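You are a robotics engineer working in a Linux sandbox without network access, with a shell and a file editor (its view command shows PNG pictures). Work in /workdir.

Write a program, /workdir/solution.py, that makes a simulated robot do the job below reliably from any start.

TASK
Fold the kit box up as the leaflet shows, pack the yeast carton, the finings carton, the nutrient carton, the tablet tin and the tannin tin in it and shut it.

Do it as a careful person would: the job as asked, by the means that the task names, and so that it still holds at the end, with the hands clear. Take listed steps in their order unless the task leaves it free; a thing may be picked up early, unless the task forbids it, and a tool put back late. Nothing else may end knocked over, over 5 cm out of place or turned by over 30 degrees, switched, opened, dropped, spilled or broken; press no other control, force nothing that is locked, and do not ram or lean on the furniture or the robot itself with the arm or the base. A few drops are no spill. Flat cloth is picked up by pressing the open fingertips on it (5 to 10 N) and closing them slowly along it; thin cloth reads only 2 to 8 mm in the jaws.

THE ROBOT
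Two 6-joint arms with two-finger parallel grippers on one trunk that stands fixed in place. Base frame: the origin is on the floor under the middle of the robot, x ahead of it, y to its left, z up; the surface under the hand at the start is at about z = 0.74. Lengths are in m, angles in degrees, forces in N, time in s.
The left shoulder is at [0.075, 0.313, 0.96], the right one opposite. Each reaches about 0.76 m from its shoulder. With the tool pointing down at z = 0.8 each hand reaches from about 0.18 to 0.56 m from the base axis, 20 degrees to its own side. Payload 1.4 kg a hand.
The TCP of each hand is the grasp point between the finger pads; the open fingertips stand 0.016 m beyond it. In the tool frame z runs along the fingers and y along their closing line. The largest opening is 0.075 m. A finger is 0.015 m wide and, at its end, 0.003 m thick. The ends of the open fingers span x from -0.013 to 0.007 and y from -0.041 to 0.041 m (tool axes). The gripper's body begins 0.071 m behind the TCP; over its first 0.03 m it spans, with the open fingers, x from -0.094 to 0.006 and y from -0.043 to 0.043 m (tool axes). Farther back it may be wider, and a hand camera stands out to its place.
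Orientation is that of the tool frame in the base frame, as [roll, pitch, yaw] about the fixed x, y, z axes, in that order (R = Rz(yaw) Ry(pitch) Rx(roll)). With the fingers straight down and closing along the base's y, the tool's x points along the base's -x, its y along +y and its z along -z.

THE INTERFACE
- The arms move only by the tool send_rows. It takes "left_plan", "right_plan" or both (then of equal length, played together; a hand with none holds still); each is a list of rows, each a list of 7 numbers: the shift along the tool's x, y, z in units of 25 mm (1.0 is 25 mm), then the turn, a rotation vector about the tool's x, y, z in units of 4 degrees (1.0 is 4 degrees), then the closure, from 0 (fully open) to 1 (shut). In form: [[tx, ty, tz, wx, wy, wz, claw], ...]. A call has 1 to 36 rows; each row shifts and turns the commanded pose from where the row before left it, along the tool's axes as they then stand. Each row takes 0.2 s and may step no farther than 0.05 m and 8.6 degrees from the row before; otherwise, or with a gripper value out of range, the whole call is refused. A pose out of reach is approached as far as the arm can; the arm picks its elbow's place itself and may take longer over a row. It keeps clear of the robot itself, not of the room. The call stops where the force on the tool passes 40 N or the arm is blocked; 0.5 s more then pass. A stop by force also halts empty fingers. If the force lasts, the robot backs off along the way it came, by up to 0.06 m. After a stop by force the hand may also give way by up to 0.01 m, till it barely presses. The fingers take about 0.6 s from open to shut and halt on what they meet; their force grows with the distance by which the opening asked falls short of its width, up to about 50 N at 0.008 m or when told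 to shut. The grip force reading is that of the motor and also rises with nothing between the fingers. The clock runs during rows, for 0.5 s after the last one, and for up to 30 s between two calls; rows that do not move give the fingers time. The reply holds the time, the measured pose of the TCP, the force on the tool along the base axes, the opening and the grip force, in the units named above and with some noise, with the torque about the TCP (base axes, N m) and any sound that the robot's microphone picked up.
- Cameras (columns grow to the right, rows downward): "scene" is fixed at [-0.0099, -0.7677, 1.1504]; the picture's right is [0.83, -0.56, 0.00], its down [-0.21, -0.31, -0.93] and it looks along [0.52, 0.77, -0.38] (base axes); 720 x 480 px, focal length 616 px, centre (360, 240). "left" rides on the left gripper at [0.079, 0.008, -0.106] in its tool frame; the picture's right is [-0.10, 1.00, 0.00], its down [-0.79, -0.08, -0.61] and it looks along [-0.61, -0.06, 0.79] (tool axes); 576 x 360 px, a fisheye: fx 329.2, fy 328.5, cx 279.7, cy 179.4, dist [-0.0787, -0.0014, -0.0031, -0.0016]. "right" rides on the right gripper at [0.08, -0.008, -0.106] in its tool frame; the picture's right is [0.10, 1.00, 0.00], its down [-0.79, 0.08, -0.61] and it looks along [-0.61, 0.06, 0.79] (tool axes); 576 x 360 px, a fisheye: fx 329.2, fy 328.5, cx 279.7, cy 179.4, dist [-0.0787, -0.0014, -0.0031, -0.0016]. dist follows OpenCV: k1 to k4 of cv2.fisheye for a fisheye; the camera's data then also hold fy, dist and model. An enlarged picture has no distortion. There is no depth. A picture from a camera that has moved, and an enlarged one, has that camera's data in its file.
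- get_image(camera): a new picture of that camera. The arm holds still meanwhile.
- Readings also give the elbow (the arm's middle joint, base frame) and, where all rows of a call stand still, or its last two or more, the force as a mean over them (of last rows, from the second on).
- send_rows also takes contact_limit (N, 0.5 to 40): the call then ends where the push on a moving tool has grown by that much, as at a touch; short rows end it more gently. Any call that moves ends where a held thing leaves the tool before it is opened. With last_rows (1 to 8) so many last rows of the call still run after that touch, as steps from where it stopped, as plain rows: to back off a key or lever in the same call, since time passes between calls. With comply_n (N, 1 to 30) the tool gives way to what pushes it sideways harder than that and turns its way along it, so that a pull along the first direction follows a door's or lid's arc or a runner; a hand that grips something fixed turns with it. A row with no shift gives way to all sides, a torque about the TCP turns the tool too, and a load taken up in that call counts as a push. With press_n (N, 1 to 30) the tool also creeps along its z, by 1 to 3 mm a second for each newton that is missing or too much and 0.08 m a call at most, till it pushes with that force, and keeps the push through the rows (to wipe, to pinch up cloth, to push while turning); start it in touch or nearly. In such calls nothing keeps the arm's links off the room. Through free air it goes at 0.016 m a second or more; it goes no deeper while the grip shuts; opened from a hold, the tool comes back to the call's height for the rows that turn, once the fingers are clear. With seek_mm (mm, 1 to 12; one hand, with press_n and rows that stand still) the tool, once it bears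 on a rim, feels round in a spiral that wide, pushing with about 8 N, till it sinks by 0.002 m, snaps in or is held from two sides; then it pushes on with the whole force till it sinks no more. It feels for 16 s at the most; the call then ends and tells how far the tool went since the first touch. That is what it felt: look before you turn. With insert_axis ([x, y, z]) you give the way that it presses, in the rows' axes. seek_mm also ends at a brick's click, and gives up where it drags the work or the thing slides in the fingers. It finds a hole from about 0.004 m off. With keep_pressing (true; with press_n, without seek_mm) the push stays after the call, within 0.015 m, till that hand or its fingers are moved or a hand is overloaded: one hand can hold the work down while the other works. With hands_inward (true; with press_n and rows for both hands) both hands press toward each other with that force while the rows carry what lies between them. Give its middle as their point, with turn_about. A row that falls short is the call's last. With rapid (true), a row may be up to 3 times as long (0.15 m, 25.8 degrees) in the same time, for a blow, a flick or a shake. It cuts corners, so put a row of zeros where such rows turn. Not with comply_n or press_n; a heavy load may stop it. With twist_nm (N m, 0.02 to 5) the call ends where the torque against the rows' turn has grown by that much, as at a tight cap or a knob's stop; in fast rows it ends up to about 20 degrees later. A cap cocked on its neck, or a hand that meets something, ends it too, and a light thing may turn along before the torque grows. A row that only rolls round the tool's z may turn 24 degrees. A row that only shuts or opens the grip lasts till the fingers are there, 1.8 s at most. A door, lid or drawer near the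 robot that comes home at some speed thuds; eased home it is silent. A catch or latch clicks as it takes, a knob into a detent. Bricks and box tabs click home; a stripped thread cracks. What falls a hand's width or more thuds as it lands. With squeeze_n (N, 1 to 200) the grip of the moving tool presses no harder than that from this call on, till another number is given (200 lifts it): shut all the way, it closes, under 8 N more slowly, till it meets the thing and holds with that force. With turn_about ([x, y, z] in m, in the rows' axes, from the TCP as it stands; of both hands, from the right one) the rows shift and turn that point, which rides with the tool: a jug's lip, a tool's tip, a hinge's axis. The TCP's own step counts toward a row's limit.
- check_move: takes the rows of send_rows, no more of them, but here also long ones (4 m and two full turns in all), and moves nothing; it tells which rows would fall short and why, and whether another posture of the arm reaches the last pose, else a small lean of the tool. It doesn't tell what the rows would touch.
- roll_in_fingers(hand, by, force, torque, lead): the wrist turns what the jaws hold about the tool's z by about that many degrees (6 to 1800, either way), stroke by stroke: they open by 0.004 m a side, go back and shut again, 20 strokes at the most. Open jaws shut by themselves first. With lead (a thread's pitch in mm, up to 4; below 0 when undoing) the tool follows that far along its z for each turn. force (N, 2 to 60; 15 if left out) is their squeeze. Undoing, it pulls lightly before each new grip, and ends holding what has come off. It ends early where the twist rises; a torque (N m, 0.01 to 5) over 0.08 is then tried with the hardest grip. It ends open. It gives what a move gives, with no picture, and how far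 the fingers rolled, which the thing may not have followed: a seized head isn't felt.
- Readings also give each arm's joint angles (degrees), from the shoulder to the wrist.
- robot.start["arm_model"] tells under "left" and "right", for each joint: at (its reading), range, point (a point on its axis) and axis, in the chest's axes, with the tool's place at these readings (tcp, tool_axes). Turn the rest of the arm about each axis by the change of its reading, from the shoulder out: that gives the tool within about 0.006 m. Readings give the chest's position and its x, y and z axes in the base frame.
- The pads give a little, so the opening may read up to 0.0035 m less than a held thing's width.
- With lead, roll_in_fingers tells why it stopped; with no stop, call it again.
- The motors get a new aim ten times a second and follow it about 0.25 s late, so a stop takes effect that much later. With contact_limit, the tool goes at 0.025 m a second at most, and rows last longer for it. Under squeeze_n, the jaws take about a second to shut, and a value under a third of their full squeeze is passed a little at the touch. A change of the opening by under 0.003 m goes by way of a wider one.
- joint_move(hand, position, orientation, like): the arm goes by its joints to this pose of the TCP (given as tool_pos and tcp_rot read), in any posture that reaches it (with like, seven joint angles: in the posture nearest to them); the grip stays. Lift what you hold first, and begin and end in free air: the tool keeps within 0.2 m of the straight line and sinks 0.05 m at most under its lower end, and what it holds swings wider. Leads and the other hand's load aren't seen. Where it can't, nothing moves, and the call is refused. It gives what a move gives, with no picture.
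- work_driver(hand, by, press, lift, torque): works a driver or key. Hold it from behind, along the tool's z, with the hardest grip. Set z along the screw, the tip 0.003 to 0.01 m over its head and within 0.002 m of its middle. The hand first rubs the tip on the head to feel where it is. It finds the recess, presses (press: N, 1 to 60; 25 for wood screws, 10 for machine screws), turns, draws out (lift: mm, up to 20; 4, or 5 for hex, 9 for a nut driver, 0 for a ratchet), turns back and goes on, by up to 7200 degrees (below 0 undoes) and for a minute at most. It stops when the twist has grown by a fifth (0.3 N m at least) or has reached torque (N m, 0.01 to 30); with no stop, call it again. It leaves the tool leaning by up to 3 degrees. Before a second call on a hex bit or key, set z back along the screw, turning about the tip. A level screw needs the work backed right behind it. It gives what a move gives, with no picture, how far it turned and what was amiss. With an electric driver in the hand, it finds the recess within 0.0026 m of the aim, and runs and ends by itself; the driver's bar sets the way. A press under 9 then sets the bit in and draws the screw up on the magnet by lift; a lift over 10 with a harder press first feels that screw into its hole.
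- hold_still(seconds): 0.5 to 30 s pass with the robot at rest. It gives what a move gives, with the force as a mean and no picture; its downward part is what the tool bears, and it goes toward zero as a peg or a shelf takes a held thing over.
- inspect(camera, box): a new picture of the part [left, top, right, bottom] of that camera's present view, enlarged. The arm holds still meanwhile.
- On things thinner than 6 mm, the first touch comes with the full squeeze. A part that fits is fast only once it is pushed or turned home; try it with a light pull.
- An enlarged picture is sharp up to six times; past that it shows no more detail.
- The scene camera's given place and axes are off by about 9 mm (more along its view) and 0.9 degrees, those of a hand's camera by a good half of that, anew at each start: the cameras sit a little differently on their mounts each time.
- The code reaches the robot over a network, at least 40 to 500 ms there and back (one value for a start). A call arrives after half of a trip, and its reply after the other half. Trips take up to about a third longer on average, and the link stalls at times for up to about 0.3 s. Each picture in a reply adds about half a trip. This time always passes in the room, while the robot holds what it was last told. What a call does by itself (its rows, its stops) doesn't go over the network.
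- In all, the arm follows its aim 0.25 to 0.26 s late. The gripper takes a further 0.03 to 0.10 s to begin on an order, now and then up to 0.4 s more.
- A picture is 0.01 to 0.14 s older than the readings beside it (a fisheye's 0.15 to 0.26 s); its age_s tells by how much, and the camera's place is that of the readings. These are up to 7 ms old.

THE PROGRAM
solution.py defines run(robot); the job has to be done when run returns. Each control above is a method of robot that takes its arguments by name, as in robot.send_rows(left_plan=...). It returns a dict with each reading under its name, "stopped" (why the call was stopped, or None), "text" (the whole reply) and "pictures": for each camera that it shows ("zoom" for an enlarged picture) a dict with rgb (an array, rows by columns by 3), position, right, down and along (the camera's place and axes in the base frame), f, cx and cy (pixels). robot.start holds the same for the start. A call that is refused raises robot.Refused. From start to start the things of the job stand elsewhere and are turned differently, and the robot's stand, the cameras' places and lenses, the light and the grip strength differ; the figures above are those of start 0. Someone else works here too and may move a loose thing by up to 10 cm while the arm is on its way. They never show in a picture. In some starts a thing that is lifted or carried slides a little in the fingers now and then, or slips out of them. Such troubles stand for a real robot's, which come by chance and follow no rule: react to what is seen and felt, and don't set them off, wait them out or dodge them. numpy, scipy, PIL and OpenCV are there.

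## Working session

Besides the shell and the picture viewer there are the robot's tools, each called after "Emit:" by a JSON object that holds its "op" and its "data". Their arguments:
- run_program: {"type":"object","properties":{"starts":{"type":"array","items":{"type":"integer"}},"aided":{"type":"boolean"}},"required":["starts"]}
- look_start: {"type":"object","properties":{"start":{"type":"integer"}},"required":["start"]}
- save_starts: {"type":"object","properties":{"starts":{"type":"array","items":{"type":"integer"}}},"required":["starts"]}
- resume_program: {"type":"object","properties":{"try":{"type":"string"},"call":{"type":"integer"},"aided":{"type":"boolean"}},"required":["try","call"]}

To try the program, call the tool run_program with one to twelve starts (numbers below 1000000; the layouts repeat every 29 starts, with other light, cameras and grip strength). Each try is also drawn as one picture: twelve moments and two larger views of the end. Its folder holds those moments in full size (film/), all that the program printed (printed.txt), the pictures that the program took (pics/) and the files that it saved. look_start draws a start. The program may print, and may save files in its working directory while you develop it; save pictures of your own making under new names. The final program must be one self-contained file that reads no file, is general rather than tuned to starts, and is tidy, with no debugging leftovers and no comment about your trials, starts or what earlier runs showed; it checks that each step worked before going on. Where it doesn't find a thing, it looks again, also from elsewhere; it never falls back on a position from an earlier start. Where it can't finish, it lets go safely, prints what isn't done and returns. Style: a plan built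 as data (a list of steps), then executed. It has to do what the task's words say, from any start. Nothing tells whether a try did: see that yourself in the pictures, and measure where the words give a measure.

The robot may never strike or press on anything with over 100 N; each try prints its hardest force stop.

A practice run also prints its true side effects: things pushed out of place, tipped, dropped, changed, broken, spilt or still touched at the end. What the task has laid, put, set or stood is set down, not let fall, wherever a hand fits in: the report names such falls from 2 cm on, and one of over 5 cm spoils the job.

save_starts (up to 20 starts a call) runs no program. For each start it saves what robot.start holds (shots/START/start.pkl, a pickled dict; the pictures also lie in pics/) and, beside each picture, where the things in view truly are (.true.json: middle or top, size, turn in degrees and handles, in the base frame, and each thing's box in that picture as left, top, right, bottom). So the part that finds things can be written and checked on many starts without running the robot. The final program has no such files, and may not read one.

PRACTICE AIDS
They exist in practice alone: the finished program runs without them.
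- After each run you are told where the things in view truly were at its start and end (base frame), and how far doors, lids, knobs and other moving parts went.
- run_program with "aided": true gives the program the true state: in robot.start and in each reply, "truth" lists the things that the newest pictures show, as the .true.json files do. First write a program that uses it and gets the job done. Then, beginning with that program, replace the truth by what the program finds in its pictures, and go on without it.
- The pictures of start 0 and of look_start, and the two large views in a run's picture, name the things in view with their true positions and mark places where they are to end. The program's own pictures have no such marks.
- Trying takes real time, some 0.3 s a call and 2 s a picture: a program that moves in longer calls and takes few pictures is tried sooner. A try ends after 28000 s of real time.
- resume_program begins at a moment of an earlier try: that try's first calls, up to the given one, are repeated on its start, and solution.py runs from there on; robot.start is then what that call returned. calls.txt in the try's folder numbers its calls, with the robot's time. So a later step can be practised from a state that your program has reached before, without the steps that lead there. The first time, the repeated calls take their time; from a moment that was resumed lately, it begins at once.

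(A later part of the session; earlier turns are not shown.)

```bash
cd /workdir/dev; sed -n 1,420p steps.py
```

```text
# ---------------------------------------------------------------- ways of the hands at the box
def lifted(way, height):
    return Way(pose(position=height * UP) @ way.tool, way.opening)


def backed(way, distance):
    return Way(way.tool @ pose(position=(0, 0, -distance)), way.opening)


class Crease:
    """A crease in cross-section: the inner fingertip pins the parent panel, the outer one works the flap.

    pin is that fingertip's distance from the crease, tilt the hand's lean toward the parent.
    """

    def __init__(self, box, name, along, camera_side):
        self.frame, self.pin, self.level = box.frame(), 0.01, 0.0
        self.out = np.array([*PANELS[name][2], 0.0])
        across = np.abs(self.out[[1, 0, 2]])
        self.point = np.array([*PANELS[name][1], 0.0]) * np.abs(self.out) + along * across
        self.camera_side = camera_side * across

    def way(self, tilt, span, press=0.0, share=1.0, lift=0.0, pull=0.0, ask=None):
        """The hand with its jaws span apart; share of the press lies on the inner fingertip."""
        t = np.radians(tilt)
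        closing, pointing = np.cos(t) * self.out + np.sin(t) * UP, np.sin(t) * self.out - np.cos(t) * UP
        tool = hand(self.point - self.pin * self.out + (CARD + self.level + lift) * UP + (span / 2 + 0.003) * closing,
                    pointing, self.camera_side)
        bearing = -np.sign(tool[:3, 1] @ closing) * (span / 2 + 0.002) * (2 * share - 1)
        return Way(self.frame @ tool, span if ask is None else ask,
                   self.frame[:3, :3] @ (-press * UP - pull * self.out), [0, bearing, TIP])

    def turned(self, angle):
        """The motion (base frame) that folds the flap further by this angle."""
        return self.frame @ about(self.point + CARD / 2 * UP, np.cross(self.out, UP), angle) @ inv(self.frame)

    def sweeping(self, length, fold, lean):
        """Tilt and span at which the outer finger holds a raised flap at this angle."""
        angle = np.radians(fold)
        tilts = np.radians(np.linspace(0, lean, 50))
        t = tilts[(length - 0.012) * np.sin(angle - tilts) >= self.pin * np.sin(tilts)][-1]
        radius = self.pin * np.sin(t) / np.sin(angle - t) if angle - t > np.pi / 2 else length
        return np.degrees(t), self.pin * np.cos(t) + radius * np.cos(angle - t) - 0.0015

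    def measure(self, arm):
        """Pin, height and tilt that the hand has now."""
        tool = inv(self.frame) @ arm.tool()
        closing = tool[:3, 1] * np.sign(tool[:3, 1] @ self.out)
        corner = apply(tool, [0, 0, TIP]) - (arm.opening / 2 + 0.003) * closing
        return (self.point - corner) @ self.out, corner[2] - CARD, np.degrees(np.arcsin(closing[2]))


def hold_ways(box, point, away, lean, camera_side):
    """Shut fingertips on a point of the flat card, the hand leaning the way given (box frame); camera_side 0 is the upper side."""
    pointing, aside = -np.sin(np.radians(lean)) * away - np.cos(np.radians(lean)) * UP, camera_side * np.cross(away, UP)
    way = Way(box.frame() @ hand([*point, CARD + 0.002] + 0.012 * aside, pointing, aside if camera_side else -away), 0.0)
    return [lifted(way, 0.05), way]


def ear_ways(box, name, flat, camera_side, turns, lean, brief=False):
    """An open hand comes down over a standing ear and its outer finger sweeps the ear in; with flat, shut fingers press it on to its wall.

    The hand turns with the ear between the two angles in turns, and leans along the box's y by lean.
    """
    side, narrow = PANELS[name][0], 0.0 if flat else 0.034
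    outward, onward = np.array([*PANELS[side][2], 0.0]), np.array([*PANELS[name][2], 0.0])
    wall = about(*crease(side), min(box.angles[side] + 2, 88))
    slant = turn([-1, 0, 0], lean) @ turn(np.cross(UP, outward), 3)

    def way(fold, off=0.0, push=0.0, lift=0.0):
        opening = narrow + (0 if flat else 1.5 * off)
        yaw = slant @ turn(np.cross(outward, onward), np.clip(fold, *turns))
        tool = hand(np.zeros(3), yaw @ -UP, camera_side * yaw @ onward)
        finger = hand_points(tool, opening)
        radius = 0.037 if flat else np.interp(fold, [0, 50, 125], [0.043, 0.038, 0.05])
        height = np.interp(fold, [0, 50, 125], [0.016, 0.021, 0.015])
        finger = finger[(finger @ yaw @ UP < 0.033) & (flat | (finger @ yaw @ outward > 0))]
        frame = wall @ about(*crease(name), fold)
        normal, radial = frame[:3, 2], frame[:3, :3] @ onward
        ahead = finger @ normal
        weight = np.exp((ahead - ahead.max()) / 0.004)
        aim = apply(frame, outward * 0.126 + onward * (EAR_Y + radius))
        tip = np.linalg.solve([normal, radial, UP], [aim @ normal - ahead.max() - off,
                                                     (aim - weight @ finger / weight.sum()) @ radial, height + lift])
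        return Way(box.frame() @ pose(position=tip) @ tool, opening, box.frame()[:3, :3] @ normal * push)
    start, (end, rest) = box.angles[name], (177, 72) if flat else (127, 54)
    if brief:
        return [way(start, 0.015, lift=0.05), way(start, 0.015), way(45 + start / 2), way(90), way(end), way(rest, lift=0.05)]
    return ([way(start, 0.015, lift=0.05), way(start, 0.015), way(start, 0.005)]
            + [way(fold, 0.0, np.interp(fold, [start, start + 50, 130, 170], [0.5, 1.5, 1.5, 6])) for fold in np.linspace(start + 3, end, 16)]
            + [way(end, 0.0, 7 if flat else 1.5)] * 2
            + [way(fold) for fold in np.linspace(end, rest + 4, 5)[1:]] + [way(rest, lift=0.025), way(rest, lift=0.055)])


def wall_grip(box, name, along, camera_side, lean):
    """The way to hold a standing side wall from above."""
    outward = np.array([*PANELS[name][2], 0.0])
    tool = hand(outward * 0.124 + [0, along, CARD / 2], turn(UP, lean) @ -outward, [0, camera_side, 0])
    return Way(box.panel(name) @ tool, 0.036)


def inner_grip(box, along, camera_side, give, front, opening=0.0, pull=0.0):
    """The way to hold the standing inner wall, and to pull along it, with the front wall at this angle; the top crease gives a share of that."""
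    panel = box.panel('inner', front=front, top=box.angles['top'] - give * (front - box.angles['front']))
    return Way(panel @ hand([along, INNER_END + 0.024, CARD / 2], [0, 1, 0], [camera_side, 0, 0]), opening, -pull * panel[:3, 1])


class Front:
    """The front wall, or its part beyond the top crease, in cross-section: u runs outward from the crease, z up from it.

    The outer fingertip bears on the wall at radius; push is a learnt outward force on top of the expected one.
    """
    LEAN, STEEP, UPRIGHT = 45, 58, 84

    def __init__(self, box, along, camera_side, hinge=-END_Y):
        self.frame, self.along, self.camera_side, self.hinge = box.frame(), along, camera_side, hinge
        self.radius, self.push, self.opening = 0.037, 0.0, 0.066 if hinge == -END_Y else 0.04

    def way(self, tip, lean, opening, force=(0, 0), ask=None):
        """The hand, leaning outward, with the end of its outer finger's pad at tip (u, z)."""
        t = np.radians(lean)
        u, z = np.array(tip) - opening / 2 * np.array([np.cos(t), -np.sin(t)])
        tool = hand([self.along, self.hinge - u, z + CARD / 2], [0, np.sin(t), -np.cos(t)], [self.camera_side, 0, 0])
        return Way(self.frame @ tool, opening if ask is None else ask, self.frame[:3, :3] @ [0, -force[0], force[1]])

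    def pad(self, arm):
        """Points (u, z) along the outer finger's pad, from its end."""
        tool = inv(self.frame) @ arm.tool()
        pad = apply(tool, [[0, -np.sign(tool[1, 1]) * arm.opening / 2, TIP - s] for s in np.arange(0, 0.04, 0.001)])
        return self.hinge - pad[:, 1], pad[:, 2] - CARD / 2

    def height(self, arm):
        return self.pad(arm)[1][0]

    def measure(self, arm):
        """The angle at which the outer finger holds the wall, and its tip's radius."""
        u, z = self.pad(arm)
        radius = np.hypot(u, z)
        return np.degrees(np.arctan2(z, u) + CARD / 2 / radius)[radius < max(0.056, radius[0] + 1e-6)].max(), radius[0]

    def raising(self, angle, rest):
        """The outer finger, under the wall's far edge, holds it at this angle.

        A push near the top crease, with a pull along the card, bends that crease and spares the inner wall's.
        """
        lean, radius, pull = np.interp(angle, [50, 80], [self.LEAN, self.STEEP]), self.radius, 0.0
        if self.hinge == TOP_Y:
            radius, pull = np.interp(angle, [22, 42, 120], [radius, 0.025, 0.029]), np.interp(angle, [max(42, rest), max(52, rest + 10)], [0, 3])
        tip = radius * heading(angle) if angle + lean > 90 else 0.056 * heading(angle) - (0.056 - radius) * heading(90 - lean)
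        tip -= CARD / 2 * heading(angle + 90)
        force = 0.19 * np.clip((angle - rest) / 30, 0, 1) / np.interp(angle, [42, 50], [0.056, radius])
        force = (force - self.push) * heading(angle + 90) + pull * heading(angle)
        force -= 2j * (tip.imag < 0)
        return self.way((tip.real, max(tip.imag, 0.0025)), lean, self.opening, (force.real, force.imag))

    def nearing(self, rest):
        way = self.raising(rest, rest)
        return [Way(pose(position=self.frame[:3, :3] @ [0, -back, rise]) @ way.tool, way.opening, way.force * (rise == 0))
                for back, rise in ((0.04, 0.075), (0.032, 0.02), (0.022, 0.0))]

    def astride(self, span, ask, height, press=0.0, lean=0.0):
        return self.way((span / 2 - 0.003, height), lean, span, (0, -press), ask=ask)

    def clasping(self, height, ask, press=0.0):
        """Astride the rolled wall, a little leant inward: the inner fingertip bears on its foot, the outer pad on its top."""
        span = 0.0095 + (WALL - height) * 0.06
        return self.way((span - 0.008, height), -3.5, span, (0, -press), ask)

    def rolling(self, lean, depth=0.0, press=0.0):
        """The hand straightens about its outer fingertip, so that the inner one rolls the inner wall in."""
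        height = self.radius - depth
        force = np.interp(lean, [6, 20, 48, self.STEEP], [0, 0, -2.5, -4]) + self.push, np.interp(lean, [6, 20, 50], [-10, -7, 0]) - press
        return self.way((CARD / 2 + height * np.cos(np.radians(self.UPRIGHT)), height), lean,
                        0.027 if depth else np.interp(lean, [20, 38, self.STEEP], [0.033, 0.037, 0.043]), force)


class Lid:
    """The lid, pushed from behind by the shut fingers.

    camera is the hand's turn about its fingers, swing its turn about the vertical.
    """
    FOOT, FAR, NEAR, TOP = 0.166, 0.125, 0.05, 0.095      # where the fingertips bear, along the card from the lid's crease

    def __init__(self, box, camera, swing):
        self.box, self.camera, self.swing = box, camera, swing

    def way(self, back, lid, radius, push=0.0, against=0.0, off=0.0):
        """against is the other hand's push on the flap, which this one takes up."""
        name, end = ('flap', FLAP_END) if LID_Y + radius > FLAP_Y else ('lid', FLAP_Y)
        panel = panel_frames({**self.box.angles, 'back': back, 'lid': lid})[name]
        slant = turn(UP, self.swing) @ turn([-1, 0, 0], np.interp(back + lid, [60, 150], [55, 35]))
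        tool = hand(np.zeros(3), slant @ -UP, slant @ turn(UP, self.camera) @ [0, -1, 0])
        edges = np.vstack([finger_edges(tool, 0.0), hand_points(tool, 0.0)]) @ panel[:3, :3]
        facing = (edges[:, 1] < end - LID_Y - radius) & (np.abs(edges[:, 0]) < WING_X)
        tip = apply(panel, [0, LID_Y + radius, -edges[facing, 2].max() - off])
        force = panel[:3, :3] @ [0, -0.18 * push * (name == 'lid'), push] - against * np.array([0, 0.8, np.interp(lid, [60, 80], [0.4, 0.75])])
        return Way(self.box.frame() @ pose(position=tip) @ tool, 0.0, self.box.frame()[:3, :3] @ force)

    def path(self, *marks):
        """Ways through marks (back, lid, radius, push), the first left out."""
        ways = []
        for a, b in zip(np.array(marks), np.array(marks[1:])):
            count = int(max(abs(b[:2].sum() - a[:2].sum()) / 3, abs(b[2] - a[2]) / 0.012)) + 2
            ways += [self.way(*mark) for mark in np.linspace(a, b, count + 1)[1:]]
        return ways

    def nearing(self, back, lid, radius):
        way = self.way(back, lid, radius, off=0.008)
        behind = Way(pose(position=self.box.frame()[:3, 1] * 0.045 + 0.005 * UP) @ way.tool, way.opening)
        return [lifted(behind, 0.05), behind, way]

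    def prising(self):
        """The flat lid is lifted by a push at its flap's foot, far enough to leave a gap under it."""
        back, lid = self.box.angles['back'], self.box.angles['lid']
        return [(back, lid, self.FOOT, 0), (back, lid, self.FOOT, 3.5), (17, 13, self.FOOT, 3.5), (40, 16, self.FOOT, 2.5)]

    def raising(self):
        back, lid = self.box.angles['back'], self.box.angles['lid']
        first = (back, lid, np.interp(back + lid, [8, 25], [0.139, self.FAR]), 0)
        return [first, (max(back + 8, 58), max(lid, 10), self.FAR, 1.5), (92, max(lid + 5, 16), self.NEAR, 4)]

    def shutting(self):
        back, lid = self.box.angles['back'], self.box.angles['lid']
        first = self.raising() + [(92, 38, self.NEAR, 6.2)] if back + lid < 120 else [(back, lid, self.NEAR, 0)]
        return first + [(92, 58, self.NEAR, 5.6)]

    def pressing(self):
        return [(90, 75, self.TOP, 0), (90, 90, self.TOP, 0)]

    def measure(self, arm):
        """The angle at which the fingertips hold the lid on the upright back wall."""
        _, y, z = apply(inv(self.box.frame()) @ arm.tool(), [0, 0, TIP]) - [0, END_Y, WALL + CARD / 2]
        return np.degrees(np.arctan2(-y, z) + 0.0045 / np.hypot(y, z))


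class Tuck:
    """The back of one finger catches the flap's edge and carries it down behind the front wall, like a shoehorn.

    Places in the cross-section are complex numbers, y + iz.
    """
    OPEN, CATCH, RADIUS, OVER, LOWEST = 0.04, 0.012, 0.144, 5, -5
    BENT = 0.68      # the share of the way at which the flap is bent in, still above the front wall
    HINGE = 0.083 + 0.0503j

    def __init__(self, box, along, camera_side):
        self.box, self.along, self.camera_side = box, along, camera_side
        self.more, self.rise = 0.0, 0.0      # learnt push and elevation, on top of the expected ones
        self.take(back=90, lid=60)

    def take(self, **angles):
        self.frame = self.box.frame()
        self.first = self.polar(complex(*apply(panel_frames({**self.box.angles, **angles})['flap'], [0, FLAP_END, 0.001])[1:]))

    def polar(self, point):
        return abs(point - self.HINGE), np.degrees(np.angle(-np.conj(point - self.HINGE)))

    def finger(self, point, lean, opening, depth, force):
        """The finger on the side that the hand points to, with its back on this point, depth short of its end."""
        down, across = heading(lean - 90), heading(lean)
        tip = point + depth * down - (opening / 2 + np.interp(depth, TIP - FINGER[:, 0], FINGER[:, 2])) * across
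        tool = hand([self.along, tip.real, tip.imag], [0, down.real, down.imag], [self.camera_side, 0, 0])
        return Way(self.frame @ tool, opening, self.frame[:3, :3] @ [0, force.real, force.imag],
                   [0, np.sign(tool[1, 1]) * opening / 2, TIP - depth])

    def stage(self, share):
        """The flap edge's radius and elevation about the lid's crease at this share of the way, and the force on it."""
        radius, elevation = self.first
        bent = 1 - max(0.0, 1 - share / self.BENT) ** 1.5
        elevation = np.interp(share, [0, self.BENT, 1], [elevation, self.OVER, self.LOWEST])
        force = (5.5 + self.more) * bent * heading(-elevation)
        return radius + (self.RADIUS - radius) * bent, elevation, force

    def way(self, share, off=0.0):
        radius, elevation, force = self.stage(share)
        point = self.HINGE - (radius + off) * heading(-elevation - np.interp(share, [self.BENT, 1], [self.rise, 0]))
        return self.finger(point, np.clip(30 - elevation, 0, 30), self.OPEN, self.CATCH, force)

    def seated(self, depth, pull=0.0):
        """The finger lies on the front wall's inner edge, between it and the flap, and reaches this far past that edge."""
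        point = -0.0725 + 0.052j + 0.003 * heading(28) + depth * heading(-62)
        return self.finger(point, 28, self.OPEN, 0.0, pull * heading(118))

    def lid(self, share):
        """The lid's angle at this share of the way."""
        radius, elevation, _ = self.stage(share)
        length, flap = FLAP_Y - LID_Y, FLAP_END - FLAP_Y
        return 90 - elevation - np.degrees(np.arccos(min(1, (length ** 2 + radius ** 2 - flap ** 2) / (2 * length * radius))))

    def measure(self, arm):
        """The radius and elevation that the finger's catching point has."""
        tool = inv(self.frame) @ arm.tool()
        return self.polar(complex(*apply(tool, [0, np.sign(tool[1, 1]) * (arm.opening / 2 + 0.0064), TIP - self.CATCH])[1:]))


def heading(degrees):
    return np.exp(1j * np.radians(degrees))


ROLLED = {'front': 90, 'top': 88, 'inner': 92, 'front ear+': 90, 'front ear-': 90, 'side+': 89, 'side-': 89}
WALLED = {'side+': 82, 'side-': 82, 'front ear+': 75, 'front ear-': 75, 'back ear+': 70, 'back ear-': 70, 'top': 12}
SHUT = {'back': 88, 'lid': 92}
# name: its width, the places along its crease to work at, the farthest that it is bent
FLAPS = {'side+': (0.0485, (0.0, -0.025, 0.025), 140), 'side-': (0.0485, (0.0, -0.025, 0.025), 140),
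         'wing+': (0.04, (0.222, 0.205), 140), 'wing-': (0.04, (0.222, 0.205), 140),
         'flap': (0.04, (0.0, -0.03, 0.03), 108), 'top': (0.0543, (0.018, -0.018, 0.036, -0.036), 140), 'front': (0.0525, (0.018, -0.018), 60)}


# ---------------------------------------------------------------- the work
# how a hand may hold the card down: lean, swing, camera side
HOLDS = [(lean, swing, side) for lean, swings, sides in ((20, (0, 30, -20), (1, -1, 0)), (26, (0, 15, -15), (0,)), (32, (0, 30, -20), (1, -1)), (45, (0, 20, -20), (1, -1)))
         for swing in swings for side in sides]
FRONT_HOLDS = [(x, -0.106) for x in (0.0, 0.01, -0.01)], [hold for hold in HOLDS if not hold[2] or hold[0] > 30]
GOOD = 0.15      # ease beyond this is of no use
SLANTS = np.array([hand(np.zeros(3), [a, b, -1], turn(UP, yaw) @ [1, 0, 0])
                   for a, b, yaw in itertools.product(*[np.linspace(-0.8, 0.8, 5)] * 2, range(0, 360, 30))])


class Option:
    """One way for an arm to do a piece of work, as a few of its poses."""

    def __init__(self, arm, ways, box, touch=(), cost=0.0, margin=0.0, **how):
        self.arm, self.ways, self.cost, self.how = arm, ways, cost, how
        self.cap = GOOD
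        self.keep_off(panel_slabs(box, touch), margin)

    def keep_off(self, slabs, margin=0.0):
        skin, links = skin_points(self.ways), Room.postures(self.arm, self.ways)[1][:, GIRTH > 0]
        self.cap = min([self.cap] + [10 * min(slab.distance(skin).min(), slab.distance(links).min() - GIRTH.max()) - 10 * margin + 0.02
                                     for slab in slabs])

    def rate(self, room, motions=np.eye(4)[None]):
        return np.minimum(room.ease(self.arm, self.ways, motions), self.cap) - self.cost


class Pairs:
    """Holds for one arm and works for the other, rated as the best two whose hands keep clear of each other."""

    def __init__(self, holds, works):
        self.holds, self.works = holds, works
        pressing = np.array([[hand_points(lifted(hold.ways[-1], -sink).tool, 0.0) for sink in (0.0, 0.07)] for hold in holds])
        gaps = [cKDTree(np.vstack([hand_points(way.tool, way.opening) for way in work.ways])).query(pressing)[0].min((1, 2)) for work in works]
        self.apart = 10 * (np.array(gaps) - 0.025) + 0.04

    def rate(self, room, motions):
        holds = np.array([hold.rate(room, motions) for hold in self.holds])
        return np.max([np.minimum(work.rate(room, motions), np.minimum(holds, apart[:, None]).max(0))
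                       for work, apart in zip(self.works, self.apart)], 0)


class Job:
    def __init__(self, robot, mover, box):
        self.robot, self.mover, self.box, self.room = robot, mover, box, Room()
        self.left, self.right = mover.arms['left'], mover.arms['right']
        self.arms, self.tried = (self.right, self.left), Counter()

    # ---- getting about
    def other(self, arm):
        return self.right if arm is self.left else self.left

    def cloud(self, arm):
        return self.room.postures(arm, [Way(arm.tool(), arm.opening)])[1]

    def travel(self, arm, way, margin=0.008):
        """Up, over and down to a way in free air, by the lowest route that is clear of the box by this margin."""
        mover, here, other = self.mover, self.mover.here(arm), self.cloud(self.other(arm))
        slabs, routes = panel_slabs(self.box), []
        for clear in (0.05, 0.085, 0.12, 0.16, 0.2, 0.24):
            ends = [lifted(w, max(0.0, self.box.table + clear - hand_points(w.tool, w.opening)[:, 2].min())) for w in (here, way)]
            first, last = (arm.solve(w.tool, seed_for(arm, w.tool))[0] for w in ends)
            route = [Way(arm.chain.forward(first + (last - first) * s), way.opening) for s in np.linspace(0.04, 0.96, 16)]
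            points = self.room.postures(arm, route)[1]
            ease = min([0.1, self.room.ease(arm, route)[0] + 0.03, self.room.apart(points, other),
                        10 * (points[..., 2].min() - self.box.table - 0.02)]
                       + [10 * ((slab.distance(points) - GIRTH).min() - margin) for slab in slabs])
            routes.append((ease - 0.3 * clear, first, last))
            if ease > 0.06:
                break
        _, first, last = max(routes, key=lambda route: route[0])
        if gap(here.tool, arm.chain.forward(first))[0] > 0.003:
            mover.line(arm, Way(arm.chain.forward(first), here.opening), free=True)
        mover.swing(arm, last, way.opening)
        if gap(way.tool, arm.chain.forward(last))[0] > 0.002:
            mover.line(arm, way, 0.012, free=True)

    def park(self, arm):
        """Draw the arm up and aside."""
        way = Way(hand([0.29, 0.5 if arm is self.left else -0.52, self.box.table + 0.18], -UP, [-1, 0, 0]), arm.asked)
        if gap(way.tool, arm.tool())[0] > 0.03:
            self.travel(arm, way)

    def withdraw(self):
        """Set down and let go of what the hands hold, and draw both arms clear."""
        for arm in self.arms:
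            here = Way(arm.tool(), arm.asked)
            height = hand_points(here.tool, arm.opening)[:, 2].min() - self.box.table
            if arm.opening > arm.asked + 0.025:
                self.mover.line(arm, lifted(here, 0.006 - height), 0.008, contact_limit=10)
            if arm.opening > arm.asked + 0.002:
                self.mover.follow(arm, [Way(arm.tool(), min(arm.opening + 0.015, FULL_OPENING))], rest=4)
            if arm.tool()[2, 3] < self.box.table + 0.09:
                self.let_up(arm)
        for arm in self.arms:
            self.park(arm)

    def make_way(self, option):
        """Park the other arm if it is in this option's way."""
        other = self.other(option.arm)
        if self.room.apart(self.room.postures(option.arm, option.ways)[1], self.cloud(other)) < 0.7:
            self.park(other)

    def best(self, options):
        return max(options, key=lambda option: option.rate(self.room)[0])

    def best_pair(self, holds, works):
        """The hold and the work, for one arm each, that go best together."""
        rates = {option: option.rate(self.room)[0] for option in holds + works}
        clouds = {option: self.room.postures(option.arm, [option.ways[-1], lifted(option.ways[-1], -0.07)] if option in holds else option.ways)[1]
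                  for option in rates}
```

```bash
cd /workdir/dev; sed -n 421,830p steps.py
```

```text
        best = (-np.inf, None, None)
        for hold, work in sorted(itertools.product(holds, works), key=lambda pair: -min(rates[pair[0]], rates[pair[1]])):
            least, both = min(rates[hold], rates[work]), 0.05 * (rates[hold] + rates[work])
            if least + both > best[0]:
                score = min(least, self.room.apart(clouds[hold], clouds[work]) - hold.cost - work.cost) + both
                best = max(best, (score, hold, work), key=lambda pair: pair[0])
        self.robot.say('pair', best[0], rates[best[1]], rates[best[2]])
        return best[1:]

    # ---- looking
    def view(self, arm, target, distances, worth):
        """Take the hand's camera to the free place round the target that is worth the most; returns its picture and pose."""
        slants = SLANTS[SLANTS[:, 2, :3] @ SIGHT < -0.62]
        tools, eye = np.concatenate([slants] * len(distances)), [Way(np.eye(4), FULL_OPENING)]
        tools[:, :3, 3] = target - np.concatenate([slants[:, :3, :3] @ (distance * SIGHT + arm.seat[:3, 3]) for distance in distances])
        points, other = self.room.postures(arm, eye, tools)[1], self.cloud(self.other(arm))[0]
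        gaps = [slab.distance(points) - GIRTH - 0.03 for slab in panel_slabs(self.box)] + [points[..., 2] - self.box.table - 0.07]
        gaps += [cKDTree(other[part]).query(points)[0] - GIRTH - GIRTH[part].max() - 0.05 for part in (GIRTH == 0, GIRTH > 0)]
        ease = np.minimum(self.room.ease(arm, eye, tools) - 0.08, 10 * np.hstack(gaps).min(1))
        score = 20 * np.minimum(ease, 0) - 0.35 * np.abs(arm.chain.inverse(tools)[0] - arm.joints()).max(1)
        near = np.argsort(-score)[:max(10, min(150, (ease > -0.03).sum()))]
        best = near[np.argmax(score[near] + worth(tools[near] @ arm.mount()))]
        self.travel(arm, Way(tools[best], FULL_OPENING))
        return self.robot.get_image(camera=arm.side)['pictures'][arm.side], arm.camera()

    def sight(self, arm, hinges, earlier):
        """A sighting of the box that shows these hinges well, from another side than the earlier ones."""
        box, blockers = self.box, self.cloud(self.other(arm))[0]
        middles = [apply(box.panel(name), [*np.mean(PANELS[name][3], 0), 0]) for name in hinges or ['floor']]
        target = 0.6 * np.mean(middles, 0) + 0.4 * apply(box.frame(), [0, 0, 0.02])

        def worth(cameras):
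            apart = [np.linalg.norm(cameras[:, :3, 3] - sighting.camera[:3, 3], axis=1) for sighting in earlier]
            return view_worth(box, hinges, arm.lens, cameras, blockers) + 7 * np.min(apart + [np.full(len(cameras), 0.22)], 0)
        return Sighting(*self.view(arm, target, (0.27, 0.33), worth), self.cloud(arm)[0], blockers)

    def locate(self, arm, expected=()):
        """Look at the box from two or more places, till its place and its angles are sure; expected holds those just worked on."""
        box, sightings = self.box, []
        box.angles.update(expected)
        before, hinges = copy.deepcopy(box), [name for name in expected if name not in box.fixed]
        for count in range(1, 6):
            sightings.append(self.sight(arm, hinges, sightings))
            if count > 1:
                fit, sure = fit_box(before, sightings, expected)
                box.place = fit.place
                box.angles.update(zip(HINGES, fit.angles))
                self.robot.say('fit', fit.agreement, sure, fit.doubtful())
                hinges = fit.doubtful() or hinges
                if sure and not fit.doubtful() or count > 3 and fit.agreement > 0.33:
                    break

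    # ---- moving the box to where the arms work well
    def motions(self):
        """Shifts and turns of the box that keep it on the free table, and what each costs."""
        centre, points = self.box.frame()[:3, 3], footprint(self.box)
        steps = np.array(list(itertools.product(np.arange(-0.14, 0.15, 0.02), np.arange(-0.12, 0.25, 0.03), range(-40, 41, 10))))
        turns = Rotation.from_euler('z', steps[:, 2:], degrees=True).as_matrix()
        motions = np.tile(np.eye(4), (len(steps), 1, 1))
        motions[:, :3, :3], motions[:, :3, 3] = turns, centre + steps * [1, 1, 0] - turns @ centre
        moved = points @ turns.transpose(0, 2, 1) + motions[:, None, :3, 3]
        now, end = self.room.margin(points).min(), self.room.margin(moved).min(1)
        fits = (end >= min(now, 0.01)) & (self.room.margin((moved + points) / 2).min(1) >= min(now, 0.01) - 0.005)
        fits &= centre[0] + steps[:, 0] >= min(centre[0], self.room.edge + 0.085)
        length, beyond = np.linalg.norm(steps * [1, 1, 0.002], axis=1), np.maximum(0, self.room.edge + 0.01 - moved[..., 0].min(1))
        cost = np.where(length > 1e-6, 0.03 + 0.2 * length, 0.0) + 2 * np.maximum(0, 0.03 - end) + 0.7 * beyond
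        return motions[fits], cost[fits]

    def arrange(self, *needs):
        """Move the box, if need be more than once, to where all needs are best met; each need is a list of options."""
        first = inv(self.box.frame())

        def rate(motions):
            moved = motions @ self.box.frame() @ first
            return np.min([np.max([option.rate(self.room, moved) for option in need], 0) for need in needs], 0)
        for enough in (0.07, 0.02, -0.02):
            if rate(np.eye(4)[None])[0] > enough and self.room.margin(footprint(self.box)).min() > enough / 9:
                return
            grips = [grip for grip in self.slide_options() + self.drag_options() if grip.rate(self.room)[0] + grip.cost > -0.05]
            if not grips:
                return
            motions, cost = self.motions()
            turned = motions[:, 0, 0] < 0.999
            holds = np.array([np.minimum(grip.rate(self.room, motions), grip.rate(self.room)) - 9 * turned * (grip.how['move'] == self.drag)
                              for grip in grips])
            chosen = np.argmax(np.minimum(rate(motions), np.where(holds.max(0) > -0.15, holds.max(0) + 0.12, -9)) - cost)
            self.robot.say('arrange', rate(np.eye(4)[None]), rate(motions[[chosen]]), (apply(motions[chosen], self.box.frame()[:3, 3]) - self.box.frame()[:3, 3]) * 1000, np.degrees(rotvec(motions[chosen][:3, :3])[2]))
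            if np.allclose(motions[chosen], np.eye(4)):
                return
            grip, motion = grips[np.argmax(holds[:, chosen])], motions[chosen]
            self.park(self.other(grip.arm))
            grip.how['move'](grip, motion)
            self.box.set_frame(motion @ self.box.frame())
            self.locate(grip.arm)

    def slide_options(self):
        """Ways to move the box by a side wall that stands free of the lid."""
        return [Option(arm, [backed(way, 0.04), way], self.box, (name,), abs(lean) / 1000, move=self.slide)
                for name in ('side+', 'side-') if self.box.angles[name] > 50 and self.lid_angle() < 80
                for arm, side, lean in itertools.product(self.arms, (1, -1), (0, -30, 30))
                for way in [wall_grip(self.box, name, 0.0, side, lean)]]

    def drag_options(self):
        """Ways to shift the empty box with the open fingertips pressed on its floor."""
        if self.box.angles['back'] > 25:
            return []
        flat = max(self.box.angles['side+'], self.box.angles['side-']) < 50
        ways = [Way(self.box.frame() @ hand([x, 0.055 if flat else 0.015, CARD], -UP, turn(UP, yaw) @ [1, 0, 0]), 0.07 if flat else 0.05)
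                for x, yaw in itertools.product((0.0, -0.04, 0.04), range(0, 360, 90 if flat else 45))]
        return [Option(arm, [lifted(way, 0.04), way], self.box, (), 0.0 if flat else 0.12, move=self.drag) for arm in self.arms for way in ways]

    def drag(self, grip, motion, press=6.0):
        arm, mover, (above, way) = grip.arm, self.mover, grip.ways
        self.travel(arm, above)
        mover.line(arm, lifted(way, 0.006), 0.012, free=True)
        start, end = Way(way.tool, way.opening, -press * UP), Way(motion @ way.tool, way.opening, -press * UP)
        mover.follow(arm, [lifted(way, 0.002), Way(way.tool, way.opening, -3 * UP), start])
        shift = (end.tool - start.tool)[:3, 3]
        start.force = end.force = start.force + press / 3 * shift / (np.linalg.norm(shift) + 0.005)
        mover.follow(arm, between(start, end, 0.008, 2.5), rest=3)
        self.let_up(arm)

    def take_wall(self, grip):
        arm, (above, way) = grip.arm, grip.ways[:2]
        self.travel(arm, above)
        self.mover.line(arm, way, 0.012, free=True)
        self.mover.trim(arm, 0.002)
        self.squeeze(arm, Way(way.tool, 0.0), 20)

    def leave_wall(self, arm, way):
        self.mover.follow(arm, [way], rest=4)
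        self.mover.line(arm, backed(way, 0.05), free=True)

    def slide(self, grip, motion):
        arm, mover, way = grip.arm, self.mover, grip.ways[1]
        self.take_wall(grip)
        start, end = Way(lifted(way, 0.003).tool, 0.0), Way(motion @ lifted(way, 0.003).tool, 0.0)
        mover.follow(arm, [start] + between(start, end, 0.01, 3), rest=2)
        mover.trim(arm, 0.003, 1)
        self.leave_wall(arm, Way(motion @ way.tool, way.opening))

    # ---- folding a flap with one hand
    def flap_options(self, name):
        options = []
        for arm, along, side, lean in itertools.product(self.arms, FLAPS[name][1], (1, -1), (39, 34, 30) if name == 'top' else (49, 42, 35)):
            if name in ('top', 'front') and along * side < 0:
                continue
            c = Crease(self.box, name, along, side)
            ways = [c.way(0, 0.06, lift=0.045), c.way(-6, 0.06), c.way(lean + 2, 0.045), c.way(lean, 0.003)]
            if name == 'front':
                c.pin = -0.014
                ways = [c.way(0, FULL_OPENING, lift=0.06), c.way(-6, 0.06), c.way(lean + 2, 0.053)]
            elif self.folded(name) > 66:
                c.pin, lean = FLAPS[name][0] + 0.006, min(lean, 42)
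                ways[2:] = [c.way(lean - 4, 0.05), c.way(lean - 4, 0.02)]
            touch = {'top': ('top', 'inner'), 'front': ('front', 'top', 'inner', 'front ear+', 'front ear-')}.get(name, (name,))
            kind = (name, arm.side, along, side)
            cost = (39 - lean) / 300 if name == 'top' else (49 - lean) / 140 + abs(along - np.mean(FLAPS[name][1])) / 3
            options.append(Option(arm, ways, self.box, touch, cost + 0.012 * self.tried[kind], crease=c, lean=lean, kind=kind))
        return options

    def squeeze(self, arm, way, force):
        self.mover.follow(arm, [way], rest=6, squeeze_n=force)

    def stroke(self, arm, name, crease, lean):
        """Grip a flap between its edge and its crease, and lean the hand toward the parent panel."""
        mover, length, rest = self.mover, FLAPS[name][0], self.folded(name)
        flat, reach = rest < 20, length * np.cos(np.radians(rest))
        crease.frame, crease.level, crease.pin = self.box.frame(), 0.0, 0.009
        wide = reach + crease.pin + 0.008 + min(rest, 30) / 10000
        if name == 'front':
            crease.pin, wide = -0.014, FULL_OPENING
            mover.line(arm, crease.way(-2.8, wide, lift=0.014), free=True)
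            crease.pin = 0.011
        mover.line(arm, crease.way(-2.8, wide, lift=0.007), 0.006, free=True)
        mover.trim(arm)
        mover.follow(arm, [crease.way(-2.8, wide, lift=0.003), crease.way(-2.8, wide, lift=0.001)]
                     + [crease.way(-2.8, wide, force, 0.4) for force in (3, 3, 6, 12)])
        press, share = (21, 0.8 if name == 'front' else 0.45) if flat else (14, 0.7)
        crease.pin, crease.level, tilt = crease.measure(arm)
        arm.rebase(crease.way(tilt, wide))
        mover.follow(arm, [crease.way(tilt, wide, press, share)])
        press -= np.clip(arm.force[2] - press - 1, 0, 6)
        crease.pin, ask = 0.003, reach - (0.005 if name == 'top' and flat else 0.007 if rest < 25 else 0.01)
        self.squeeze(arm, crease.way(tilt, reach - 0.002, press, share, pull=2 * flat, ask=ask), 20)
        for easing in (0.2, 0.4, 0.6):
            if flat and arm.opening > reach + 0.002:
                mover.follow(arm, [crease.way(tilt - 3 * easing, reach - 0.002, press * (1 - easing), share - easing / 2, pull=3,
                                              ask=ask if name == 'top' else reach - 0.0035)], rest=4)
        leaned = 0
        crease.pin, span = crease.measure(arm)[0], arm.opening
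        if not flat or span > reach - 0.0055:
            leaned = min(lean, FLAPS[name][2] - np.degrees(np.arccos(min(1, span / length))))
            mover.follow(arm, [crease.way(tilt, span, press, part, pull=2 * flat, ask=arm.asked) for part in (share, 0.8)]
                         + [crease.way(tilt + t, span, press - t * (press - 10) / 50, 1, pull=2 * flat, ask=ask)
                            for t in np.linspace(2, leaned + 3, 10)])
        if name not in ('top', 'front') and rest > 16:
            leaned, ask = self.close_on(arm, name, crease, leaned, lean, ask)
        (crease.pin, height, tilt), span = crease.measure(arm), arm.opening
        if span < 0.006:
            back, held = -6, arm.tool()
            mover.follow(arm, [Way(crease.turned(t - tilt) @ held, 0.0, -3 * UP) for t in np.linspace(tilt, back, 8)])
        else:
            back = max(0.0, leaned - 22 - rest / 3)
            mover.follow(arm, [crease.way(t, span, 6, ask=ask) for t in np.linspace(leaned, back, 7)])
        crease.level = max(crease.level, min(crease.measure(arm)[1], 0.02))
        crease.pin, wide = crease.measure(arm)[0], span + 0.024
        crease.pin += 0.008
        mover.follow(arm, [crease.way(back, span + (wide - span) * s, lift=lift, ask=min(wide, FULL_OPENING))
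                           for s, lift in ((0.4, 0.002), (1, 0.006), (1, 0.012))]
                     + [crease.way(back * (1 - s), wide, lift=0.012 + 0.036 * s, ask=min(wide, FULL_OPENING)) for s in (0.25, 0.5, 0.75, 1)])

    def close_on(self, arm, name, crease, leaned, lean, ask):
        """Close the jaws step by step, so that the outer one sweeps the flap up; returns the hand's lean and the opening asked."""
        length, _, farthest = FLAPS[name]
        crease.pin = crease.measure(arm)[0]
        while arm.opening > 0.005:
            span, held, ask = arm.opening, ask, max(0.0, min(ask - 0.004, arm.opening - 0.012))
            crease.pin += 0.001
            tilts = np.linspace(leaned, min(lean, farthest - np.degrees(np.arccos(ask / length))), 4)[1:]
            if tilts[-1] < leaned:
                self.mover.follow(arm, [crease.way(t, span, 9, ask=held) for t in tilts])
            leaned = tilts[-1]
            self.squeeze(arm, crease.way(leaned + 1, max(0.003, ask + 0.003), 9, ask=ask), 30)
            if arm.opening > span - 0.004:
                break
        return leaned, ask

    def overfold(self, arm, name, crease, lean):
        """Pin the parent panel well inside the crease and close the jaws, so that the flap goes far past upright."""
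        mover, length, rest = self.mover, FLAPS[name][0], self.folded(name)
        crease.frame, crease.level, crease.pin = self.box.frame(), 0.0, length + 0.007
        tilts = np.linspace(14, max(14, crease.sweeping(length, rest, lean)[0] - 6), 20)
        pins = (0.072 - length * np.cos(np.radians(rest - tilts))) / np.cos(np.radians(tilts))
        tilt = tilts[(pins >= crease.pin) | (tilts == tilts[0])][-1]
        crease.pin = min(crease.pin, pins[tilts == tilt][0])
        mover.line(arm, crease.way(0, FULL_OPENING, lift=0.06), free=True)
        mover.follow(arm, [crease.way(tilt * s, FULL_OPENING, lift=0.006 + 0.054 * (1 - s)) for s in np.linspace(0.15, 1, 7)], free=True)
        mover.follow(arm, [crease.way(tilt, FULL_OPENING, lift=0.002)] + [crease.way(tilt, FULL_OPENING, force) for force in (3, 8, 14)])
        crease.pin = crease.measure(arm)[0]

        def holding(fold):
            return crease.way(*crease.sweeping(length, fold, lean), np.interp(fold, [110, 150], [14, 22]), np.interp(fold, [120, 165], [1, 0.4]))
        first = next(fold for fold in np.arange(rest + 5, 122, 3) if fold > 112 or crease.sweeping(length, fold, lean)[1] < FULL_OPENING)
        if mover.follow(arm, between(mover.here(arm), holding(first)) + [holding(fold) for fold in np.linspace(first, 122, 4)[1:]], squeeze_n=25):
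            mover.follow(arm, [holding(122)] * 2)
        crease.pin = crease.measure(arm)[0]
        for fold in (145, 160, 170):
            self.squeeze(arm, holding(fold), 25)
        crease.pin = crease.measure(arm)[0]
        mover.follow(arm, [crease.way(t, min(span, FULL_OPENING), 5) for t, span in
                           [crease.sweeping(length, fold, lean) for fold in (135, 115, 95)] + [(22, FULL_OPENING), (15, FULL_OPENING)]]
                     + [crease.way(15 * (1 - s), FULL_OPENING, lift=0.06 * s) for s in (0.1, 0.25, 0.5, 0.75, 1)])

    def folded(self, name):
        return self.box.angles[name] + (self.box.angles['inner'] if name == 'top' else 0)

    def fold_flap(self, name, least):
        """Crease a flap, stroke by stroke, till it rests at this angle or more."""
        for _ in range(16):
            rest = self.folded(name)
            if rest > least:
                return True
            self.arrange(self.flap_options(name))
            option = self.best(self.flap_options(name))
            arm, crease, lean = option.arm, option.how['crease'], option.how['lean']
            self.robot.say(name, option.how['kind'], lean, option.rate(self.room))
            self.make_way(option)
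            self.travel(arm, option.ways[0])
            if rest > 66:
                self.overfold(arm, name, crease, lean)
                least, expected = least - 1, max(rest, 88)
            else:
                self.stroke(arm, name, crease, lean)
                expected = max(rest, min(rest + 15 if rest < 16 else 75, 0.55 * FLAPS[name][2]))
            self.locate(arm, {'top': expected - self.box.angles['inner'], 'inner': self.box.angles['inner']} if name == 'top' else {name: expected})
            if self.folded(name) < rest + 3:
                self.tried[option.how['kind']] += 1
                least -= rest > least - 6
        return False

    def fold_sides(self, least):
        """The side wall that is the easier to get at comes first; the box can then be moved by it."""
        names = sorted(('side+', 'side-'), key=lambda name: -self.best(self.flap_options(name)).rate(self.room)[0])
        return all(self.fold_flap(name, least) for name in names)

    def squaring_options(self, name):
        options = []
        for arm, along, side, tilt in itertools.product(self.arms, (0.0, -0.025, 0.025), (1, -1), (6, 20)):
            c = Crease(self.box, name, along, side)
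            c.pin = 0.032
            options.append(Option(arm, [c.way(tilt, FULL_OPENING, lift=0.06), c.way(tilt, FULL_OPENING), c.way(tilt, 0.035)],
                                  self.box, (name,), abs(along) + tilt / 1000, crease=c, tilt=tilt))
        return options

    def square_side(self, name, least):
        """Turning its ears in has left the side wall leaning: pin the floor and pinch the wall upright again."""
        mover, length = self.mover, FLAPS[name][0]
        for attempt in range(3):
            if self.box.angles[name] > least - 4 * attempt:
                break
            self.arrange(self.squaring_options(name))
            option = self.best(self.squaring_options(name))
            arm, crease, tilt = option.arm, option.how['crease'], option.how['tilt']
            self.robot.say('square', name, arm.side, tilt, option.rate(self.room))
            self.make_way(option)
            self.travel(arm, option.ways[0])
            mover.line(arm, crease.way(tilt, FULL_OPENING, lift=0.006), 0.012, free=True)
            mover.follow(arm, [crease.way(tilt, FULL_OPENING, lift=0.002)] + [crease.way(tilt, FULL_OPENING, force) for force in (3, 8, 14)])
            crease.pin = crease.measure(arm)[0]
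            span = crease.pin * np.cos(np.radians(tilt)) + length * np.cos(np.radians(94 - tilt)) - 0.0015
            spans = np.linspace(FULL_OPENING, span, 7)
            mover.follow(arm, [crease.way(tilt, s, 16) for s in spans] + [crease.way(tilt, span, 16, ask=max(0.0, span - 0.008))], rest=4, squeeze_n=12)
            mover.follow(arm, [crease.way(tilt, s, 6) for s in spans[::-1]]
                         + [crease.way(tilt, FULL_OPENING, lift=lift) for lift in (0.002, 0.01, 0.03, 0.06)])
            self.locate(arm, {name: 82})
        return self.box.angles[name] > least - 14

    # ---- work for two hands
    def arm_at(self, end):
        """The arm on whose side the box's back (1) or front (-1) lies."""
        return self.left if end * np.cos(self.box.place[2]) > 0 else self.right

    def hold_options(self, end, points, holds=HOLDS, pruned=0.1):
        arm, options = self.arm_at(end), []
        for point, (lean, swing, side) in itertools.product(points, holds):
            away, kind = turn(UP, swing if arm is self.left else -swing) @ [0, end, 0], (arm.side, lean, swing, side)
            options.append(Option(arm, hold_ways(self.box, point, away, lean, side), self.box, (), lean / 5000 + 0.04 * self.tried[kind],
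                                  0.007, kind=kind))
        best = max(option.cap - option.cost for option in options)
        return [option for option in options if option.cap - option.cost > best - pruned]

    def hold_down(self, hold, force, above=0.012):
        """Press the shut fingertips on the flat card; tells whether they got there."""
        def at(lift, press=0.0):
            return Way(lifted(hold.ways[-1], lift).tool, 0.0, [0, 0, -press])
        arm = hold.arm
        self.robot.say('hold', hold.how, hold.cap, apply(inv(self.box.frame()) @ hold.ways[-1].tool, [0, 0, TIP]) * 1000)
        self.make_way(hold)
        self.travel(arm, at(above))
        stopped = self.mover.follow(arm, [at(lift) for lift in np.arange(above - 0.006, 0.004, -0.006)]
                                    + [at(0.002), at(0, 3), at(0, 3), at(0, force / 2), at(0, force)], rest=2)
        if not stopped and abs(arm.force[2] - force) > 3:
            self.mover.follow(arm, [at(0, 2 * force - arm.force[2])], rest=2)
        miss = apply(arm.tool(), [0, 0, TIP]) - apply(hold.ways[-1].tool, [0, 0, TIP])
        if stopped or miss[2] > 0.009 or np.linalg.norm(miss) > 0.022:
            self.robot.say('hold failed', miss * 1000)
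            self.tried[hold.how.get('kind')] += 1
            self.let_up(arm)
            self.locate(arm)
            return False
        return True

    def let_up(self, arm):
        here = arm.tool()
        away = unit(UP - here[:3, 2])
        self.mover.follow(arm, [Way(pose(position=away * lift) @ here, arm.asked) for lift in (0.004, 0.012, 0.03, 0.05, 0.07)])

    def ear_options(self, name, flat):
        """Ways for the arm at the ear's end of the box to turn it."""
        options, end = [], PANELS[name][2][1]
        spans = ((90, 150), (90, 90), (150, 150), (45, 45)) if flat else ((0, 90), (25, 90), (0, 55), (25, 55))
        for side, (rank, turns), lean in itertools.product((1, -1), enumerate(spans), (0, 20, 32, 41)):
            how = (flat, side, turns, lean * end)
            options.append(Option(self.arm_at(end), ear_ways(self.box, name, *how, True), self.box, (name, PANELS[name][0])[:1 + flat],
                                  rank / 80 + lean / 700 + 0.03 * self.tried[name, how], how=how))
        return options

    def turn_ear(self, name, least=62):
        """One hand holds the floor down, the other sweeps the ear in."""
        flat = least > 70

        def holds():
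            return self.hold_options(-PANELS[name][2][1], [(0, y) for y in (-0.055, -0.025, 0.0, 0.025, 0.055)])
        for attempt in range(6):
            if self.box.angles[name] > least - 2 * attempt:
                return True
            if not flat:
                self.square_side(PANELS[name][0], 66)
            self.arrange([Pairs(holds(), self.ear_options(name, flat))])
            hold, work = self.best_pair(holds(), self.ear_options(name, flat))
            arm = work.arm
            self.robot.say(name, arm.side, work.how['how'], work.cap)
            if not self.hold_down(hold, 18):
                continue
            self.tried[name, work.how['how']] += 1
            self.travel(arm, work.ways[0])
            ways = ear_ways(self.box, name, *work.how['how'])
            self.mover.line(arm, ways[1], 0.012, free=True)
            self.mover.follow(arm, ways[2:8])
            self.mover.follow(arm, ways[8:-6])
            self.mover.follow(arm, ways[-6:])
            self.let_up(hold.arm)
            self.park(hold.arm)
            self.locate(arm, {name: 93 if flat else 68})
        return self.box.angles[name] > least - 10

    def front_options(self, hinge, rest, ends):
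        """Ways for the arm before the box to get a finger under a wall; ends gives the poses that follow."""
        options = []
        for side, along in itertools.product((1, -1), (0.0, -0.025, 0.025) if hinge == -END_Y else (-0.045, -0.03, 0.03, 0.045)):
            front = Front(self.box, along, side, hinge)
            options.append(Option(self.arm_at(-1), front.nearing(rest)[::2] + ends(front), self.box,
                                  ('inner', 'top', 'front', 'front ear+', 'front ear-'), abs(along) * (hinge == -END_Y), front=front))
        return options

    def pulling_options(self):
        return [Option(self.arm_at(-1), [inner_grip(self.box, along, side, give, front, 0.03) for front in (0, 52)], self.box,
                       ('inner', 'top', 'front'), abs(along) + (give - 0.2) / 4, how=(along, side, give))
                for side, along, give in itertools.product((1, -1), (0.0, -0.025, 0.025), (0.2, 0.45))]
```

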